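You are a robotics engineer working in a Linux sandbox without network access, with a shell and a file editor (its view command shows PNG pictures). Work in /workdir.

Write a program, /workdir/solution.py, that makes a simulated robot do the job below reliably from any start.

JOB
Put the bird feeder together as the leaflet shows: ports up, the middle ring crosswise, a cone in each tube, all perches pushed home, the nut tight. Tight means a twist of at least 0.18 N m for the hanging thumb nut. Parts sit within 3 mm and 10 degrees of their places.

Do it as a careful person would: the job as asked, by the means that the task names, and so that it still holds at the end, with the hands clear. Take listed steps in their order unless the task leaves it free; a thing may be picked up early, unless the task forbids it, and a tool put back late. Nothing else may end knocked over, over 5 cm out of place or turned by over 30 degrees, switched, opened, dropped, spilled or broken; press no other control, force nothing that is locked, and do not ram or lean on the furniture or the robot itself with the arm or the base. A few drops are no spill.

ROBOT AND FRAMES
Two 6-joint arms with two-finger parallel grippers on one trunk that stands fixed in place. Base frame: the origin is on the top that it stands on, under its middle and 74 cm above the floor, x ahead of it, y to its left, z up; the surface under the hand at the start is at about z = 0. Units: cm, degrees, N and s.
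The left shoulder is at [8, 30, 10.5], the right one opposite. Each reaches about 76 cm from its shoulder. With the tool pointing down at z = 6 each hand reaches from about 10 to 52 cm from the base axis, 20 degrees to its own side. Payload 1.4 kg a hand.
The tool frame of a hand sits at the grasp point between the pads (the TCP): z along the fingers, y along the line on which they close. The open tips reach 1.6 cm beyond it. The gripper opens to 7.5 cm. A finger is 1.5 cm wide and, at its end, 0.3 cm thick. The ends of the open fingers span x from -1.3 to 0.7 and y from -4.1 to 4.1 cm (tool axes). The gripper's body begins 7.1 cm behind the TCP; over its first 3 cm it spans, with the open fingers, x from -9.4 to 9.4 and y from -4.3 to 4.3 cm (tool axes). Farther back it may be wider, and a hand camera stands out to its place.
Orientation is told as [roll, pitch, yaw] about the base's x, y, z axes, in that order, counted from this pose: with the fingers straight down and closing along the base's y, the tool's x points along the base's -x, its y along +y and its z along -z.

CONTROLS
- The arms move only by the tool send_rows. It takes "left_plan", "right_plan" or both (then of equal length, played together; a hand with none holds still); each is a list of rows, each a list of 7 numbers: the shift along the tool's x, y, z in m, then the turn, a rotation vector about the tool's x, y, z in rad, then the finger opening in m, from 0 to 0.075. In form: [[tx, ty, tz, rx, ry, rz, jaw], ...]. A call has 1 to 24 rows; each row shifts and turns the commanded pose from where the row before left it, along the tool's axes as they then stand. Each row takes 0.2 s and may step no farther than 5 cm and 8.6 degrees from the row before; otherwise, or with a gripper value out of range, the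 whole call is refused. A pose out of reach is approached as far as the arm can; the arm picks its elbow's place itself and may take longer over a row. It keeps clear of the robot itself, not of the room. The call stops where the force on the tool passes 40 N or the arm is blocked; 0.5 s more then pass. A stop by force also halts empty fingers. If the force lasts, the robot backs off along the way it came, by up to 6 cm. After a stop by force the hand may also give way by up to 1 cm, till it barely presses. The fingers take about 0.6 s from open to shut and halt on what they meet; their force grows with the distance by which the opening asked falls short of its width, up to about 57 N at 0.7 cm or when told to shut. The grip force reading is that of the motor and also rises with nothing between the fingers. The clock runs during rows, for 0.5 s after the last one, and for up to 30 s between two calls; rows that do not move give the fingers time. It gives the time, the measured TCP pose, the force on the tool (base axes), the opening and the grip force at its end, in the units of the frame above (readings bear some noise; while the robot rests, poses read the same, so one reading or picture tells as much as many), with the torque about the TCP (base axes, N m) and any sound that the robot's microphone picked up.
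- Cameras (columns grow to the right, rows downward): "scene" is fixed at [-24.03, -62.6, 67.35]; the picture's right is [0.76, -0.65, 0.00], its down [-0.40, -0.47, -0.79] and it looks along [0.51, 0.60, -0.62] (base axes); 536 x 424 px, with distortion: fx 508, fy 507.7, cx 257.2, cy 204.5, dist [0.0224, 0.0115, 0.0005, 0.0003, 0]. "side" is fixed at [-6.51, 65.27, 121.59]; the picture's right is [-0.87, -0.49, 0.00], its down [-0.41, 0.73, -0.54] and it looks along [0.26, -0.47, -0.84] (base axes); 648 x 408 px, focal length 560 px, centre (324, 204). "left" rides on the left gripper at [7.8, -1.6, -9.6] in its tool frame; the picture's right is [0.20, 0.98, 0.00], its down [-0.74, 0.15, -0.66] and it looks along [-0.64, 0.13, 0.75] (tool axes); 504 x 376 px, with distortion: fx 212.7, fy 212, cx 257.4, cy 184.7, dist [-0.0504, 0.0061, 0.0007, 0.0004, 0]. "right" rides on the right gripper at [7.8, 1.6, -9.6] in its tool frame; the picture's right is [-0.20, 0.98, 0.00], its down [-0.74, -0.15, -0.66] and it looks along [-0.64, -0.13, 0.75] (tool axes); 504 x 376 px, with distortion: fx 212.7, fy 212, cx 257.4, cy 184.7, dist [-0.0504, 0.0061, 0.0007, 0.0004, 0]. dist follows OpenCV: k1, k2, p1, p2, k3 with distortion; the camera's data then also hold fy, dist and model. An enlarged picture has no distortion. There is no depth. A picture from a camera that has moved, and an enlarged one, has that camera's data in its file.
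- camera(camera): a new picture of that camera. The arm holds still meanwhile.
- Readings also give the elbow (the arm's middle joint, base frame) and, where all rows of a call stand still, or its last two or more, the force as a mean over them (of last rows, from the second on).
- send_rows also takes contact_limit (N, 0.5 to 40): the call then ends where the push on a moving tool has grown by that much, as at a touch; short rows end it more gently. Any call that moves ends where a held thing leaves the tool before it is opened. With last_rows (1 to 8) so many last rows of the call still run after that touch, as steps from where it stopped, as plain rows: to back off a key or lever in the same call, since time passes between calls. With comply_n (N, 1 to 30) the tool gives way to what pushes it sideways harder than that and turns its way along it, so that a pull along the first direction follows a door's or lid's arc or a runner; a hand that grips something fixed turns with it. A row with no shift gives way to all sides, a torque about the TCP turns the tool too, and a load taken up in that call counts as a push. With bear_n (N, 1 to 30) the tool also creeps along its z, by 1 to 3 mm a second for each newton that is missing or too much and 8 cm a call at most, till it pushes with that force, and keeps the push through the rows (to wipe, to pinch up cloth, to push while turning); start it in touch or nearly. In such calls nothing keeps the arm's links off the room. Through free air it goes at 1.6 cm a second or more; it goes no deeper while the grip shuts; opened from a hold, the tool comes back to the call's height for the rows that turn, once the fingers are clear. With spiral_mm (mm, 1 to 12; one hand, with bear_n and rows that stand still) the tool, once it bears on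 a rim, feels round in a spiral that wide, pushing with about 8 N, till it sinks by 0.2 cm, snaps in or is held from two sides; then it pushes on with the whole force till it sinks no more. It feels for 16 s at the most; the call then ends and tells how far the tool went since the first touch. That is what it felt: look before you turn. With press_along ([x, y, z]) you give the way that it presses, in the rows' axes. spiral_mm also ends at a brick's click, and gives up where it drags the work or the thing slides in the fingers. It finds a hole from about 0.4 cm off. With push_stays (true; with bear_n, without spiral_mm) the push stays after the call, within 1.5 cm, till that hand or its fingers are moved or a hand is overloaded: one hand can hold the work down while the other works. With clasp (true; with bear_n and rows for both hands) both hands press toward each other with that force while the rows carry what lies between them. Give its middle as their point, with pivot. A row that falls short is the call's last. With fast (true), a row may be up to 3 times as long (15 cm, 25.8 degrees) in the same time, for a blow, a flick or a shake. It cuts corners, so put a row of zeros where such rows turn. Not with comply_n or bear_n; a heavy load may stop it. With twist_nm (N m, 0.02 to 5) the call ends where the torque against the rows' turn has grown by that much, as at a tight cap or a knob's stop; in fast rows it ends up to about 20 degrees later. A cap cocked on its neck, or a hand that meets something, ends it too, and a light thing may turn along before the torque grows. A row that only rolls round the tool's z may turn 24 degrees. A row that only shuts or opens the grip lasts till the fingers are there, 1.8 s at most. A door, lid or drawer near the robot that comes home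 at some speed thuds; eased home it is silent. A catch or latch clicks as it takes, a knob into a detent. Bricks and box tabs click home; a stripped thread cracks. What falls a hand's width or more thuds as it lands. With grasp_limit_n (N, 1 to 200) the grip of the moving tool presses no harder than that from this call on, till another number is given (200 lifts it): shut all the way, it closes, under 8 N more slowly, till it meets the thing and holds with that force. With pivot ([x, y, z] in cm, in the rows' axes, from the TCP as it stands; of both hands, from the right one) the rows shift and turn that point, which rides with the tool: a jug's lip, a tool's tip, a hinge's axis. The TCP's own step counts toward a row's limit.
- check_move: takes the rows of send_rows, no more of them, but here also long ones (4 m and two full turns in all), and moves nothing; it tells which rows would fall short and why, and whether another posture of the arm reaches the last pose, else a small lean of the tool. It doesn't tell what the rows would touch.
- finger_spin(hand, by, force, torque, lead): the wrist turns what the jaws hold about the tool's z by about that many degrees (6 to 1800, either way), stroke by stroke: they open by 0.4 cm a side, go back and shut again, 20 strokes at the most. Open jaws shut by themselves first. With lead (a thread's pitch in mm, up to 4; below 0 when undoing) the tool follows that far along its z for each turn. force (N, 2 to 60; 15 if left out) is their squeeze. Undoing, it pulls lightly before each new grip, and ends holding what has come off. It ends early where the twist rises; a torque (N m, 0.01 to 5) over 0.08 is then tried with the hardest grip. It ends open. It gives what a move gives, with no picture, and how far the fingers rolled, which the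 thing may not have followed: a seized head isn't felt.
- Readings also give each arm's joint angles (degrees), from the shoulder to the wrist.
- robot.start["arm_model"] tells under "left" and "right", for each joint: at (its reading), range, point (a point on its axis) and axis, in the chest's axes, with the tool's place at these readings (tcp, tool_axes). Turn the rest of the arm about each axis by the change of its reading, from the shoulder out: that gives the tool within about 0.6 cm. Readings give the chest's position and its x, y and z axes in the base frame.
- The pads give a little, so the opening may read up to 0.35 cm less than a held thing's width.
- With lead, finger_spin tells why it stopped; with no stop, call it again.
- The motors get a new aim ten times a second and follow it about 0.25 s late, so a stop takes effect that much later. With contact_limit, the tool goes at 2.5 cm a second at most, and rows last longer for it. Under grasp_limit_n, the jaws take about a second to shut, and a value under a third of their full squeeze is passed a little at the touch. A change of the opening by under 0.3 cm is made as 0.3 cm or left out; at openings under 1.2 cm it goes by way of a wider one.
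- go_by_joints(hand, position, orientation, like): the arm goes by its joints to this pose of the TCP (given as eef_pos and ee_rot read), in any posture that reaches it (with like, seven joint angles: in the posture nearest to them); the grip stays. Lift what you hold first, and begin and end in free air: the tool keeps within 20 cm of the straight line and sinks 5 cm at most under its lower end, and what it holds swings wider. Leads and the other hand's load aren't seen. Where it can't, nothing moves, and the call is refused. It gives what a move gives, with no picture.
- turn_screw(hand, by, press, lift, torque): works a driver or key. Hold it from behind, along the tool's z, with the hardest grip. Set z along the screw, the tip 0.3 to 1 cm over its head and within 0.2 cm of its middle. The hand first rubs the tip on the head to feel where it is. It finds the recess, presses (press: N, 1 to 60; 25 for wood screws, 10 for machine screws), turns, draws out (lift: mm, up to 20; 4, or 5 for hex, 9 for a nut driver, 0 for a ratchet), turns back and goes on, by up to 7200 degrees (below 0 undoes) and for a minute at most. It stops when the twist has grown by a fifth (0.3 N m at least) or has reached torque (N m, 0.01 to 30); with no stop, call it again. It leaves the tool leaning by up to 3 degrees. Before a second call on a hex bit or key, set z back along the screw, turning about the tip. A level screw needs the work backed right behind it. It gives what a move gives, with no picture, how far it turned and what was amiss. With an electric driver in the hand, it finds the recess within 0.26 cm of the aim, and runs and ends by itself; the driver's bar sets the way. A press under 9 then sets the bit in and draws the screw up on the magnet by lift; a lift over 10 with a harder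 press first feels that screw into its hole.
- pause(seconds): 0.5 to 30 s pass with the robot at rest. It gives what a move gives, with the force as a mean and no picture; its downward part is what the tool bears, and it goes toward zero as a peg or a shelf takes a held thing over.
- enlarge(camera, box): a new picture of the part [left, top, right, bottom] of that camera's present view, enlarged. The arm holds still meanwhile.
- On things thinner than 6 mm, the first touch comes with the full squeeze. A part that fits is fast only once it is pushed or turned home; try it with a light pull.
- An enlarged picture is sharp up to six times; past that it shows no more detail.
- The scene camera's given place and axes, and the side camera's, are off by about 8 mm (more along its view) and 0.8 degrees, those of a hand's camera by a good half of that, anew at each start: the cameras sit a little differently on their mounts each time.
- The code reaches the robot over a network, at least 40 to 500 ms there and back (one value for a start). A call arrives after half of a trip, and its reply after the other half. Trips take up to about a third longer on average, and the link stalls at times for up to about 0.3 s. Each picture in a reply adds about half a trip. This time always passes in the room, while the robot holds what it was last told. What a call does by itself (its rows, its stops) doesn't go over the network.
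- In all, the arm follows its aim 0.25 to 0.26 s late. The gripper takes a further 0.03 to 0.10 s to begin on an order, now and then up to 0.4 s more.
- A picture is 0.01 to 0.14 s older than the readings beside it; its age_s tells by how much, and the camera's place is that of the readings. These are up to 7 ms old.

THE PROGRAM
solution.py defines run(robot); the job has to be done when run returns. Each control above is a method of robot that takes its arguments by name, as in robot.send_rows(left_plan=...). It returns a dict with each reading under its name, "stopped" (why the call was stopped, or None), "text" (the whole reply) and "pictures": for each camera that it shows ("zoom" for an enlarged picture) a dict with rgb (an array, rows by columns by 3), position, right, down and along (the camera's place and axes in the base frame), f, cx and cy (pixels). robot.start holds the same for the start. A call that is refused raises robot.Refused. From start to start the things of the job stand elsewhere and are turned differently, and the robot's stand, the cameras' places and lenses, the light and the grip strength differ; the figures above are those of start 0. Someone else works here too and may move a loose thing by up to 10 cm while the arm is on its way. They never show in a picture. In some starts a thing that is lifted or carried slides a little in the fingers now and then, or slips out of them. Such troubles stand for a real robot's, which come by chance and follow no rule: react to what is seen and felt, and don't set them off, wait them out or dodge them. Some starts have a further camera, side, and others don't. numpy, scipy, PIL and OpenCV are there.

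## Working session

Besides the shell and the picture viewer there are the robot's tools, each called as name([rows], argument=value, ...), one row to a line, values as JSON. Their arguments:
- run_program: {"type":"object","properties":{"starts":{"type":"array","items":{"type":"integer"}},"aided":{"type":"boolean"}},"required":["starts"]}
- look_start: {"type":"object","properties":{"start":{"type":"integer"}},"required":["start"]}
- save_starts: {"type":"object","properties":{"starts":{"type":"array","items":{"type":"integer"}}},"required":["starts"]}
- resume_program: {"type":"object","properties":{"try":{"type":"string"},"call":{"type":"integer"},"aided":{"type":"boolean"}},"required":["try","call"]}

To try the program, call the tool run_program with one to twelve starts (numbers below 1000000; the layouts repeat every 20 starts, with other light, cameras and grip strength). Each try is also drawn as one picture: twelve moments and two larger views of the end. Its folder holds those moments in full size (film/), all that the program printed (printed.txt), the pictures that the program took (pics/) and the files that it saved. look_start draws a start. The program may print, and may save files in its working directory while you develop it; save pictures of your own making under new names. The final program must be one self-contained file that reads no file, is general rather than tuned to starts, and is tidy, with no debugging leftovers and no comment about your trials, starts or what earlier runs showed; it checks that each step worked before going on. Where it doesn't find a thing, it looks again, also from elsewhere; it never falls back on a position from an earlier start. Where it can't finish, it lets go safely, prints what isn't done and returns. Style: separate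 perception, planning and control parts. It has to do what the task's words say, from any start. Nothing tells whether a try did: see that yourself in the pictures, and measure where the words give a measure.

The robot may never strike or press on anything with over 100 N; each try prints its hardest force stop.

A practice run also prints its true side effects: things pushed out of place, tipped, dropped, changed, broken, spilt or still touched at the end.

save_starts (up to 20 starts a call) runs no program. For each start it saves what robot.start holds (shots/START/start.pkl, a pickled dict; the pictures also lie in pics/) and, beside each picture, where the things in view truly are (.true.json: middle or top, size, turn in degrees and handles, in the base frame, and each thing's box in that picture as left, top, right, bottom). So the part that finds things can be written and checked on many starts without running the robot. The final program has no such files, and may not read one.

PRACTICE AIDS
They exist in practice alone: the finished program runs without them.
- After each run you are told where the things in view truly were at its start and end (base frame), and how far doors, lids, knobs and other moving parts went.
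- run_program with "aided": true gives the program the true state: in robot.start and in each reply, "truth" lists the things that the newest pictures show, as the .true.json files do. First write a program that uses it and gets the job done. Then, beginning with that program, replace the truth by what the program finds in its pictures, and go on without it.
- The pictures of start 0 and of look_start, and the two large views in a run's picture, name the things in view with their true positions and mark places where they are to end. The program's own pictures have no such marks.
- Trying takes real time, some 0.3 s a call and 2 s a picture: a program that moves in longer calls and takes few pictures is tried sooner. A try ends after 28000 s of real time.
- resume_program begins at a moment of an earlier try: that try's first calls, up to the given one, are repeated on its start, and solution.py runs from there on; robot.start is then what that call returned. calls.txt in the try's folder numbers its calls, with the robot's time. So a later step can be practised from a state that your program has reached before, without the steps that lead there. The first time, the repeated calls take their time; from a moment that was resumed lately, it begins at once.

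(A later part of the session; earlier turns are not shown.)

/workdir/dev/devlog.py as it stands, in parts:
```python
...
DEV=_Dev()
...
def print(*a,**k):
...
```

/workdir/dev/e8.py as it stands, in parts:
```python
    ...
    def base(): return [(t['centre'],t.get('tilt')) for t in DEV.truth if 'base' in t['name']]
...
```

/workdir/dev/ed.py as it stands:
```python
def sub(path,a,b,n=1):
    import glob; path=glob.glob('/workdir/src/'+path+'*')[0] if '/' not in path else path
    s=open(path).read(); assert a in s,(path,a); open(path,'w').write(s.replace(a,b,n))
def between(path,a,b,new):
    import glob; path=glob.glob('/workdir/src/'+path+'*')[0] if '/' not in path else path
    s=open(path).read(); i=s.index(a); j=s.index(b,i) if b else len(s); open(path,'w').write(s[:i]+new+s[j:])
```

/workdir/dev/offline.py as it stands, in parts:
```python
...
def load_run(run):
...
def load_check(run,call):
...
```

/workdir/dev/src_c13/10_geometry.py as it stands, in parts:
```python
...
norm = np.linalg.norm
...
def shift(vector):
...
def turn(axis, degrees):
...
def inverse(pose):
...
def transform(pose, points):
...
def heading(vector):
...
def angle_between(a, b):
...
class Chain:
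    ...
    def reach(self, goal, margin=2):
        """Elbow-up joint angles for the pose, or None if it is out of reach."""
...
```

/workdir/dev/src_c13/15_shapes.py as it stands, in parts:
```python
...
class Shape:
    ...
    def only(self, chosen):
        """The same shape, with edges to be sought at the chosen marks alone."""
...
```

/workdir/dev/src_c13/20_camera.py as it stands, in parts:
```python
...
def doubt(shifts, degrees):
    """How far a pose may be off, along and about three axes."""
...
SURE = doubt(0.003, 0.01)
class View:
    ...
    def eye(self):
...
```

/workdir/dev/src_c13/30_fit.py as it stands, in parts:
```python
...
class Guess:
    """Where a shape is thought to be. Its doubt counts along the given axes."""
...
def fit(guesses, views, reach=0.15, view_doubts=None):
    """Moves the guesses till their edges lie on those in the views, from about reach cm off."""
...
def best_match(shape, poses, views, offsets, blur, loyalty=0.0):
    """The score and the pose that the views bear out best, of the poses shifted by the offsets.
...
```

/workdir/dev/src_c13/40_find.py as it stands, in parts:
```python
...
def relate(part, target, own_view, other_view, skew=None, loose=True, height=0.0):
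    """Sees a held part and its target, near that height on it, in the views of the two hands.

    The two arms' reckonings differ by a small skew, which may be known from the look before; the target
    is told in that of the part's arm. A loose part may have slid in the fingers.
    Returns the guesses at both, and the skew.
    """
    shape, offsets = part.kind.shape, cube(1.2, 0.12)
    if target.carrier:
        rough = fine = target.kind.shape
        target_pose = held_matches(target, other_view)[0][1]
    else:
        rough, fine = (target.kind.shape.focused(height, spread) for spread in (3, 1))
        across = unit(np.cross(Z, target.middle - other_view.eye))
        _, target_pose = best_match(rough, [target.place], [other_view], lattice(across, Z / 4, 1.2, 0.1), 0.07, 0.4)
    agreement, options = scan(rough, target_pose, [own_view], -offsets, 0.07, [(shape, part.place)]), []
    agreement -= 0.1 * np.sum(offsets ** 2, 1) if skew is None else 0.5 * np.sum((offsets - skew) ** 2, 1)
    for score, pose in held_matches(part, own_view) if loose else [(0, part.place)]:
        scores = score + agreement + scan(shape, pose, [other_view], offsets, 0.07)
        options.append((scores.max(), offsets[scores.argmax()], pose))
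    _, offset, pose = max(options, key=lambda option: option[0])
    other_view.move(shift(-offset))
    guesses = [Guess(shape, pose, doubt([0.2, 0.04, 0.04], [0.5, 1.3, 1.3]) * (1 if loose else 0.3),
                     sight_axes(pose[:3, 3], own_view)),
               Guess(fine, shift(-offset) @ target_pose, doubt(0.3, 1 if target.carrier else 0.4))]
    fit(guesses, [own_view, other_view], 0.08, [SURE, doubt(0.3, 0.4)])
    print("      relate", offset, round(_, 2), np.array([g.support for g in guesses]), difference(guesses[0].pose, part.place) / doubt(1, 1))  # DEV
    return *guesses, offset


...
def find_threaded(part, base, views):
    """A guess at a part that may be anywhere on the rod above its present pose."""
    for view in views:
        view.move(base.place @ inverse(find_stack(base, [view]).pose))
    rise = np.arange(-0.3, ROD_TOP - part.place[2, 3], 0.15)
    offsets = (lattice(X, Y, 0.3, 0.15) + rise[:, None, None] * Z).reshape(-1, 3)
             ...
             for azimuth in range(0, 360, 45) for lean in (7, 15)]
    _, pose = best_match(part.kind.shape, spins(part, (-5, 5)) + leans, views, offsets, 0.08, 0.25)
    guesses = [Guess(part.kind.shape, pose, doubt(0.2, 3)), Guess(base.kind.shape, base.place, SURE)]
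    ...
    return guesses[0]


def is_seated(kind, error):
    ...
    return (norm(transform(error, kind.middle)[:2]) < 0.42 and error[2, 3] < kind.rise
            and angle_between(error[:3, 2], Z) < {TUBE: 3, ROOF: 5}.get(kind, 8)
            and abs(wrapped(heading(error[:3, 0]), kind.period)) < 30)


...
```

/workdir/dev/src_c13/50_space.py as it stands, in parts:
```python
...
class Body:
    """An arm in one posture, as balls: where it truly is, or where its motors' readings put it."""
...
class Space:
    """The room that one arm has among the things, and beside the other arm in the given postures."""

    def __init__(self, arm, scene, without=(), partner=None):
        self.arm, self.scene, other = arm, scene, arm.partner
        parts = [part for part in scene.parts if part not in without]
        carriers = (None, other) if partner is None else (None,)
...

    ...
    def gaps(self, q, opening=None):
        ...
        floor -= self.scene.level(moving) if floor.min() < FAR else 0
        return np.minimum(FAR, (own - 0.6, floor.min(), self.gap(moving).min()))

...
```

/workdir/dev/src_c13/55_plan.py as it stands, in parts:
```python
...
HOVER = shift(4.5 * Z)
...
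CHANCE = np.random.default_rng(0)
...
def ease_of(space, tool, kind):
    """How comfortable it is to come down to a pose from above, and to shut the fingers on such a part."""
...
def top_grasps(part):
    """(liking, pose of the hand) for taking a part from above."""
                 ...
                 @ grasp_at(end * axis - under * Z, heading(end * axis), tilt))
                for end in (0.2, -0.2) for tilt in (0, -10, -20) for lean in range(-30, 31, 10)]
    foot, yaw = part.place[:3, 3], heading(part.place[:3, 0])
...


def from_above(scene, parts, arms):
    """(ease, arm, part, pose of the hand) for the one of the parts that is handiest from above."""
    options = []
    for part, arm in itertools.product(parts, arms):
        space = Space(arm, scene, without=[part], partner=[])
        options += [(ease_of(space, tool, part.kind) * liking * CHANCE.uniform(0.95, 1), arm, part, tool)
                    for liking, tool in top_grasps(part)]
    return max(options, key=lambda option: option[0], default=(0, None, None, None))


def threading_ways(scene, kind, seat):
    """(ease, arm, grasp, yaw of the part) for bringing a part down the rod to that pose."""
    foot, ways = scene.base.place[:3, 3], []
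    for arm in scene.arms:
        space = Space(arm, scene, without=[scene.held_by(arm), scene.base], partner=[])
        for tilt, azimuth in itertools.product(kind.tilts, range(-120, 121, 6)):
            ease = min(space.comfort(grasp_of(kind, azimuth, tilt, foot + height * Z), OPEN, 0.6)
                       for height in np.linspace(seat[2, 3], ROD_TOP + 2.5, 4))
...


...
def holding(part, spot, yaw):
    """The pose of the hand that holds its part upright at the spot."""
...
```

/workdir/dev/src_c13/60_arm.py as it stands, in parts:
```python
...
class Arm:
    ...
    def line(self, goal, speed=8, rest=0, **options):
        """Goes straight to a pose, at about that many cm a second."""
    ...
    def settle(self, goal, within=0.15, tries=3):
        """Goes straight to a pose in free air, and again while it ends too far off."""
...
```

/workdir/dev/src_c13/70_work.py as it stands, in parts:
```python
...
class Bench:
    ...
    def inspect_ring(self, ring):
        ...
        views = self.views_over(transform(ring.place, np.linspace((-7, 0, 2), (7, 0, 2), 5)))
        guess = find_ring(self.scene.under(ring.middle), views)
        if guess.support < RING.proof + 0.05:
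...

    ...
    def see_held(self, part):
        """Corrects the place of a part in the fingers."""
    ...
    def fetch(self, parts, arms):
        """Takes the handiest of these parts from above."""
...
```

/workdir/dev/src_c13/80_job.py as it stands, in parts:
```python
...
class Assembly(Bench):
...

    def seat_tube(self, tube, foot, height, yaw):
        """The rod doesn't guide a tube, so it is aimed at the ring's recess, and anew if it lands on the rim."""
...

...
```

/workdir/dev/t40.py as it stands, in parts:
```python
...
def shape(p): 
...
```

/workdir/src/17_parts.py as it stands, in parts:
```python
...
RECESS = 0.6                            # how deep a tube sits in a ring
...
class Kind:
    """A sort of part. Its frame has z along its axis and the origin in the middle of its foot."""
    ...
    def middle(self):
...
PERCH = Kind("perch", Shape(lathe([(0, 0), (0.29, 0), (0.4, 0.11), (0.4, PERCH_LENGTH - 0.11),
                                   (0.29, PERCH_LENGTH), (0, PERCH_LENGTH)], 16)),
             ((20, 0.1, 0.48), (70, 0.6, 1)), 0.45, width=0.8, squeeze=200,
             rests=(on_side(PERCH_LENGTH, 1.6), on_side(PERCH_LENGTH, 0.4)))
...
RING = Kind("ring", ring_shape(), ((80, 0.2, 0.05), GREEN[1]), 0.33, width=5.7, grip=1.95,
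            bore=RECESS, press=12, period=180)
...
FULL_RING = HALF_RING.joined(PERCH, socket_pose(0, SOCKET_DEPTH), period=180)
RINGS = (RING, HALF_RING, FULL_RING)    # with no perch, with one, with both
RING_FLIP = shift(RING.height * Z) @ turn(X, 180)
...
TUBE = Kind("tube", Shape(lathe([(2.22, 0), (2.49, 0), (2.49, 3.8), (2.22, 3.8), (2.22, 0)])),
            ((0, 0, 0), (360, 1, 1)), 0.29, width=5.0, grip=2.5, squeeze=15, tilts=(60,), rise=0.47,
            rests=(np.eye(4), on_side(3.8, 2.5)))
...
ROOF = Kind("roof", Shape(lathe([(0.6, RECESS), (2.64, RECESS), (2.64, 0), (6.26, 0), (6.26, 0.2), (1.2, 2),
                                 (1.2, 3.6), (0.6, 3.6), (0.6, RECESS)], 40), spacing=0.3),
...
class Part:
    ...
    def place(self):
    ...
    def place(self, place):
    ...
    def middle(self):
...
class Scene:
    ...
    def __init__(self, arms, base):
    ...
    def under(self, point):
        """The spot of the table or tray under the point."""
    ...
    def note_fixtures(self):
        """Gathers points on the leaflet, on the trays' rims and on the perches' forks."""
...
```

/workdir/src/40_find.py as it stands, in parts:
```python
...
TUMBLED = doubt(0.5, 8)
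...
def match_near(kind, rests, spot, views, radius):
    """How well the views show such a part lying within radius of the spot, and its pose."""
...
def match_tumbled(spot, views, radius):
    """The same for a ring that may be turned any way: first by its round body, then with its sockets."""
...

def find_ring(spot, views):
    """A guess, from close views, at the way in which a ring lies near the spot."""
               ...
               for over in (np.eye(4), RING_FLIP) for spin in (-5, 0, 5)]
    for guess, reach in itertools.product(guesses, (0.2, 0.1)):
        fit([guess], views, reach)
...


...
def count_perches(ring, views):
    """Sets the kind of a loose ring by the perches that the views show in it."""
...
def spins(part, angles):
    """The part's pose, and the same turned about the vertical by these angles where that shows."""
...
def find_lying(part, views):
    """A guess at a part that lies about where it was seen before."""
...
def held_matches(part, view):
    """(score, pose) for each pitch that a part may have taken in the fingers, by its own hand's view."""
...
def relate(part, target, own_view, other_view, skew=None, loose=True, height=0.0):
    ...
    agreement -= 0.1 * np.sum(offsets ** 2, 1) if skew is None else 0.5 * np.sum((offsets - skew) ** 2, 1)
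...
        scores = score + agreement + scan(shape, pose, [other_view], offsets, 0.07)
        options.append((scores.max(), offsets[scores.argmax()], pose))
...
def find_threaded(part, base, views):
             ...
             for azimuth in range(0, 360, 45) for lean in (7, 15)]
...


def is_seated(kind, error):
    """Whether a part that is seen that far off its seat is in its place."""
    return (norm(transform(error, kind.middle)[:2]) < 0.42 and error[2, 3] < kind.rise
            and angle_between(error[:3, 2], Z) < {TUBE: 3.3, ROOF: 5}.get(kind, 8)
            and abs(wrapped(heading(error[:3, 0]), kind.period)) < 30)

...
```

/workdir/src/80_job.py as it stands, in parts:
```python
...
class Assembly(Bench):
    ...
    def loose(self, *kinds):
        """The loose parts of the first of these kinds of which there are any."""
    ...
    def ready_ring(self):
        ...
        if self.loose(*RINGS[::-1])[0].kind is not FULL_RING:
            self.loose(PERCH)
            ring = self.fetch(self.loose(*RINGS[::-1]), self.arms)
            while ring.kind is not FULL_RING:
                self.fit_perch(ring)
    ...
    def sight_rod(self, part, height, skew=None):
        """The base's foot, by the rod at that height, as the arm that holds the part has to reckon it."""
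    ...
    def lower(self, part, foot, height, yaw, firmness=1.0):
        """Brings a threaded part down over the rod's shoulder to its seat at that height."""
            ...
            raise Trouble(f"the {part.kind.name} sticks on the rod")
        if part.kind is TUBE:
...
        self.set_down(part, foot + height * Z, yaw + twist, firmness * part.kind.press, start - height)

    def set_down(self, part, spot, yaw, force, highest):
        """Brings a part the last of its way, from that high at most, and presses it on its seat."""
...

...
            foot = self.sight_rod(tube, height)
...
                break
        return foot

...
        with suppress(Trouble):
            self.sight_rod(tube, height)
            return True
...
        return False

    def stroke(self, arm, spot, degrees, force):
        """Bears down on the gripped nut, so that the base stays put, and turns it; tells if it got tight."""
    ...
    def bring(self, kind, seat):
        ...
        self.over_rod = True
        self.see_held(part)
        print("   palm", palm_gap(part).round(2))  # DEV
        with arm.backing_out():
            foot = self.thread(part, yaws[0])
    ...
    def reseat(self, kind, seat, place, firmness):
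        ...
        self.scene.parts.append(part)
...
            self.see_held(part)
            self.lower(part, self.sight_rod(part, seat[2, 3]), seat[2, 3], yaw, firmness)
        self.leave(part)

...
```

```bash
cd /workdir/dev; PYTHONPATH=.:$PYTHONPATH python3 - <<'E'
from ed import *
sub('80','''        if part.kind is TUBE:
            self.seat_tube(part, foot, height, yaw + twist)
        else:
            self.set_down(part, foot + height * Z, yaw + twist, firmness * part.kind.press, start - height)
''','''        if part.kind is TUBE:
            foot, start = self.aim_tube(part, foot, height, yaw + twist), height + 0.9
        self.set_down(part, foot + height * Z, yaw + twist, firmness * part.kind.press, start - height)
''')
between('80','    def seat_tube(self','    def stroke(self','''    def aim_tube(self, tube, foot, height, yaw):
        """The rod doesn't guide a tube, so it is aimed at the ring from just over it. Returns the base's foot."""
        for attempt in range(5):
            tube.carrier.settle(holding(tube, foot + (height + (1.05 if attempt else 1.3)) * Z, yaw), 0.1)
            foot = self.sight_rod(tube, height)
            if attempt and norm((tube.place[:3, 3] - foot)[:2]) < 0.16:
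                break
        return foot

    def draw_tube(self, tube, height, yaw):
        """Lifts a tube out of its ring and tells whether it came out; if the ring comes along, both are pressed back."""
        spot = np.r_[tube.place[:2, 3], height]
        tube.carrier.line(holding(tube, spot + 1.5 * Z, yaw), 3)
        with suppress(Trouble):
            self.sight_rod(tube, height)
            return True
        print("   ring came along")  # DEV
        self.set_down(tube, spot, yaw, RING.press, 1.1)
        return False

''')
sub('80','''        self.see_held(part)
        self.lower(part, self.sight_rod(part, seat[2, 3]), seat[2, 3], yaw, firmness)
''','''        if kind is not TUBE or self.draw_tube(part, seat[2, 3], yaw):
            self.see_held(part)
            self.lower(part, self.sight_rod(part, seat[2, 3]), seat[2, 3], yaw, firmness)
''')
sub('40','''    for score, pose in held_matches(part, own_view) if loose else [(0, part.place)]:
''','''    unmoved = best_match(shape, [part.place], [own_view], np.zeros((1, 3)), 0.07)
    for score, pose in [unmoved] + (held_matches(part, own_view) if loose else []):
''')
between('40','''    _, pose = best_match(part.kind.shape, spins(part, (-5, 5)) + leans''','def is_seated','''    shape, options = TUBE_TOP if part.kind is TUBE else part.kind.shape, []
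    for poses in (spins(part, (-5, 5)), leans):
        _, pose = best_match(shape, poses, views, offsets, 0.08, 0.25)
        options.append(Guess(part.kind.shape, pose, doubt(0.2, 3)))
        fit([options[-1], Guess(base.kind.shape, base.place, SURE)], views, 0.1, [doubt(0.2, 0.3)] * len(views))
        e = inverse(part.place) @ options[-1].pose; print("   seated", e[:3, 3], np.degrees(e[:2, 2]), round(heading(e[:3, 0])), round(options[-1].support, 2))  # DEV
    upright, leaning = options
    return leaning if leaning.support > upright.support + 0.03 else upright


''')
sub('40','{TUBE: 3, ROOF: 5}','{TUBE: 3.3, ROOF: 5}')
sub('17','''ROOF = Kind(''','''TUBE_TOP = TUBE.shape.only(TUBE.shape.marks[:, 2] > RECESS)     # what shows of a tube in its ring
ROOF = Kind(''')
E
cd ..
for s in 155 160 164; do echo "--- $s"; grep -B14 "^!! .*doesn't stand" runs/040_start$s/dev.txt | cut -c1-130; done; grep -c "^   ring \[" runs/040_start*/dev.txt | tr '\n' ' '
```

```text
--- 155
   down 0.5 -0.3 [ 0.06 -0.14  0.16]
   down 0.25 0.3 [ 0.05 -0.12  0.07]
   down 0.05 -0.4 [ 0.12 -0.11  0.13]
   down -0.1 0.2 [ 0.11 -0.1   0.28]
   climb lookout [0.65 0.6  0.67 0.59] [  8.  -5.   7.  43.  13.  24. -20.  24.]
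   climb lookout [0.47 0.54 0.51 0.56] [  4.   4.   9. -88.   0. -17.  -3.  17.]
   ring [41.4   3.2   1.66] [ 0.19  0.25 -0.95] [-0.3  -0.91 -0.29] 0.43
   ring [41.34  3.18  1.56] [ 0.14  0.25 -0.96] [-0.38 -0.88 -0.29] 0.43
   ring [41.44  3.24  1.44] [ 0.13  0.14 -0.98] [-0.41 -0.89 -0.19] 0.47
   ring [41.37  3.13  1.52] [-0.11 -0.07  0.99] [-0.45 -0.89 -0.11] 0.45
   ring [41.27  3.16  1.85] [-0.13 -0.17  0.98] [-0.37 -0.91 -0.21] 0.46
   ring [41.27  3.16  1.85] [-0.13 -0.17  0.98] [-0.37 -0.91 -0.21] 0.46
   perch? 0.43 0.71
   perch? 0.41 0.67
!! 971 a ring doesn't stand there with both its perches
--- 160
   down 0.5 0.6 [ 0.01 -0.15 -0.1 ]
   down 0.25 2.8 [ 0.13 -0.08  0.02]
   down 0.05 4.9 [ 0.09 -0.11  0.16]
   down -0.1 3.2 [ 0.09 -0.09  0.23]
   climb lookout [0.7  0.68 0.65 0.62] [  7.  -5.  -5.  14.   8.  24. -39.  24.]
   climb lookout [0.5  0.47 0.47 0.46] [  8.  -5.  10. -69.  35. -12.  22.  20.]
   ring [43.08  8.15  1.67] [-0.01 -0.01  1.  ] [0.53 0.85 0.01] 0.62
   ring [43.08  8.15  1.67] [-0.01 -0.01  1.  ] [0.53 0.85 0.01] 0.62
   ring [43.08  8.15  1.67] [-0.01 -0.01  1.  ] [0.53 0.85 0.01] 0.62
   ring [43.07  8.14  1.65] [ 0.  0. -1.] [0.52 0.85 0.  ] 0.59
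   ring [43.07  8.13  1.65] [ 0.  0. -1.] [0.52 0.85 0.  ] 0.59
   ring [43.07  8.13  1.65] [ 0.  0. -1.] [0.52 0.85 0.  ] 0.59
   perch? 0.04 0.57
   perch? 0.07 0.57
!! 1205 a ring doesn't stand there with both its perches
--- 164
   down 0.5 -2.5 [ 0.1  -0.03  0.08]
   down 0.25 0.8 [ 0.09 -0.12  0.14]
   down 0.05 3.0 [ 0.13 -0.08  0.11]
   down -0.1 7.7 [ 0.11 -0.07  0.21]
   climb lookout [0.7  0.7  0.68 0.7 ] [  6.  -4.  -5.  19.   0.  25. -35.  28.]
   climb lookout [0.47 0.49 0.44 0.48] [  5.   1.   4. -84.   8. -12.  -2.  26.]
   ring [35.72  5.01  1.67] [ 0.01  0.01 -1.  ] [-0.79 -0.61 -0.02] 0.50
   ring [35.72  5.02  1.68] [ 0.01  0.01 -1.  ] [-0.85 -0.53 -0.02] 0.50
   ring [35.72  5.02  1.67] [ 0.01  0.01 -1.  ] [-0.85 -0.52 -0.02] 0.50
   ring [35.72  5.    1.66] [-0.01 -0.    1.  ] [-0.83 -0.56 -0.01] 0.49
   ring [35.72  5.    1.66] [-0.01 -0.    1.  ] [-0.83 -0.56 -0.01] 0.49
   ring [35.72  5.01  1.67] [-0.01 -0.01  1.  ] [-0.81 -0.59 -0.01] 0.49
   perch? 0.04 0.83
   perch? 0.03 0.47
!! 731 a ring doesn't stand there with both its perches
runs/040_start155/dev.txt:30 runs/040_start156/dev.txt:18 runs/040_start157/dev.txt:36 runs/040_start158/dev.txt:18 runs/040_start159/dev.txt:18 runs/040_start160/dev.txt:48 runs/040_start161/dev.txt:18 runs/040_start162/dev.txt:24 runs/040_start163/dev.txt:24 runs/040_start164/dev.txt:30 runs/040_start165/dev.txt:24 runs/040_start166/dev.txt:12 
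```

```bash
cd /workdir/dev; python3 at.py 4 400 040_155:971 040_160:1205 040_164:731; cat > t140.py <<'E'
"known rings: find_lying on the close views vs find_ring"
from offline import *
import io,contextlib
for run,call in (('040_start155',971),('040_start160',1205),('040_start164',731)):
    L=load_run(run); r=[r for r in L['fits'] if r['call']==call][-1]; V=[L['views'][i] for i,*_ in r['views']]
    mid=transform(r['poses'][0],RING.middle); print(run,[round(angle_between(v.eye-mid,Z)) for v in V],[round(norm(v.eye-mid)) for v in V])
    s,pose=match_near(FULL_RING,RING.rests,mid*(1,1,0),V,1); print(s,heading(pose[:3,0]),pose[:3,3])
    ring=Part(FULL_RING,pose); g=find_lying(ring,V); ring.pose=g.pose; count_perches(ring,V)
E
python3 t140.py
```

```text
6
040_start155 [15, 30] [28, 27]
0.5667108208637616 70.0 [41.27  3.16  0.  ]
   lying ring [-0.01 -0.13 -0.01  0.03 -0.15 -4.21] 0.67/0.50
   perch? 0.52 0.7
   perch? 0.51 0.71
040_start160 [3, 36] [18, 24]
0.6575704130081381 150.0 [43.07  8.13  0.  ]
   lying ring [-0.   -0.    0.16 -0.09  0.05 -1.78] 0.69/0.52
   perch? 0.6 0.6
   perch? 0.73 0.63
040_start164 [3, 38] [22, 30]
0.5772350790541213 119.99999999999999 [35.72  5.01  0.  ]
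   lying ring [-0.01 -0.01  0.15 -0.09 -0.07  5.31] 0.66/0.52
   perch? 0.58 0.66
   perch? 0.75 0.68
```

View /workdir/dev/m.png

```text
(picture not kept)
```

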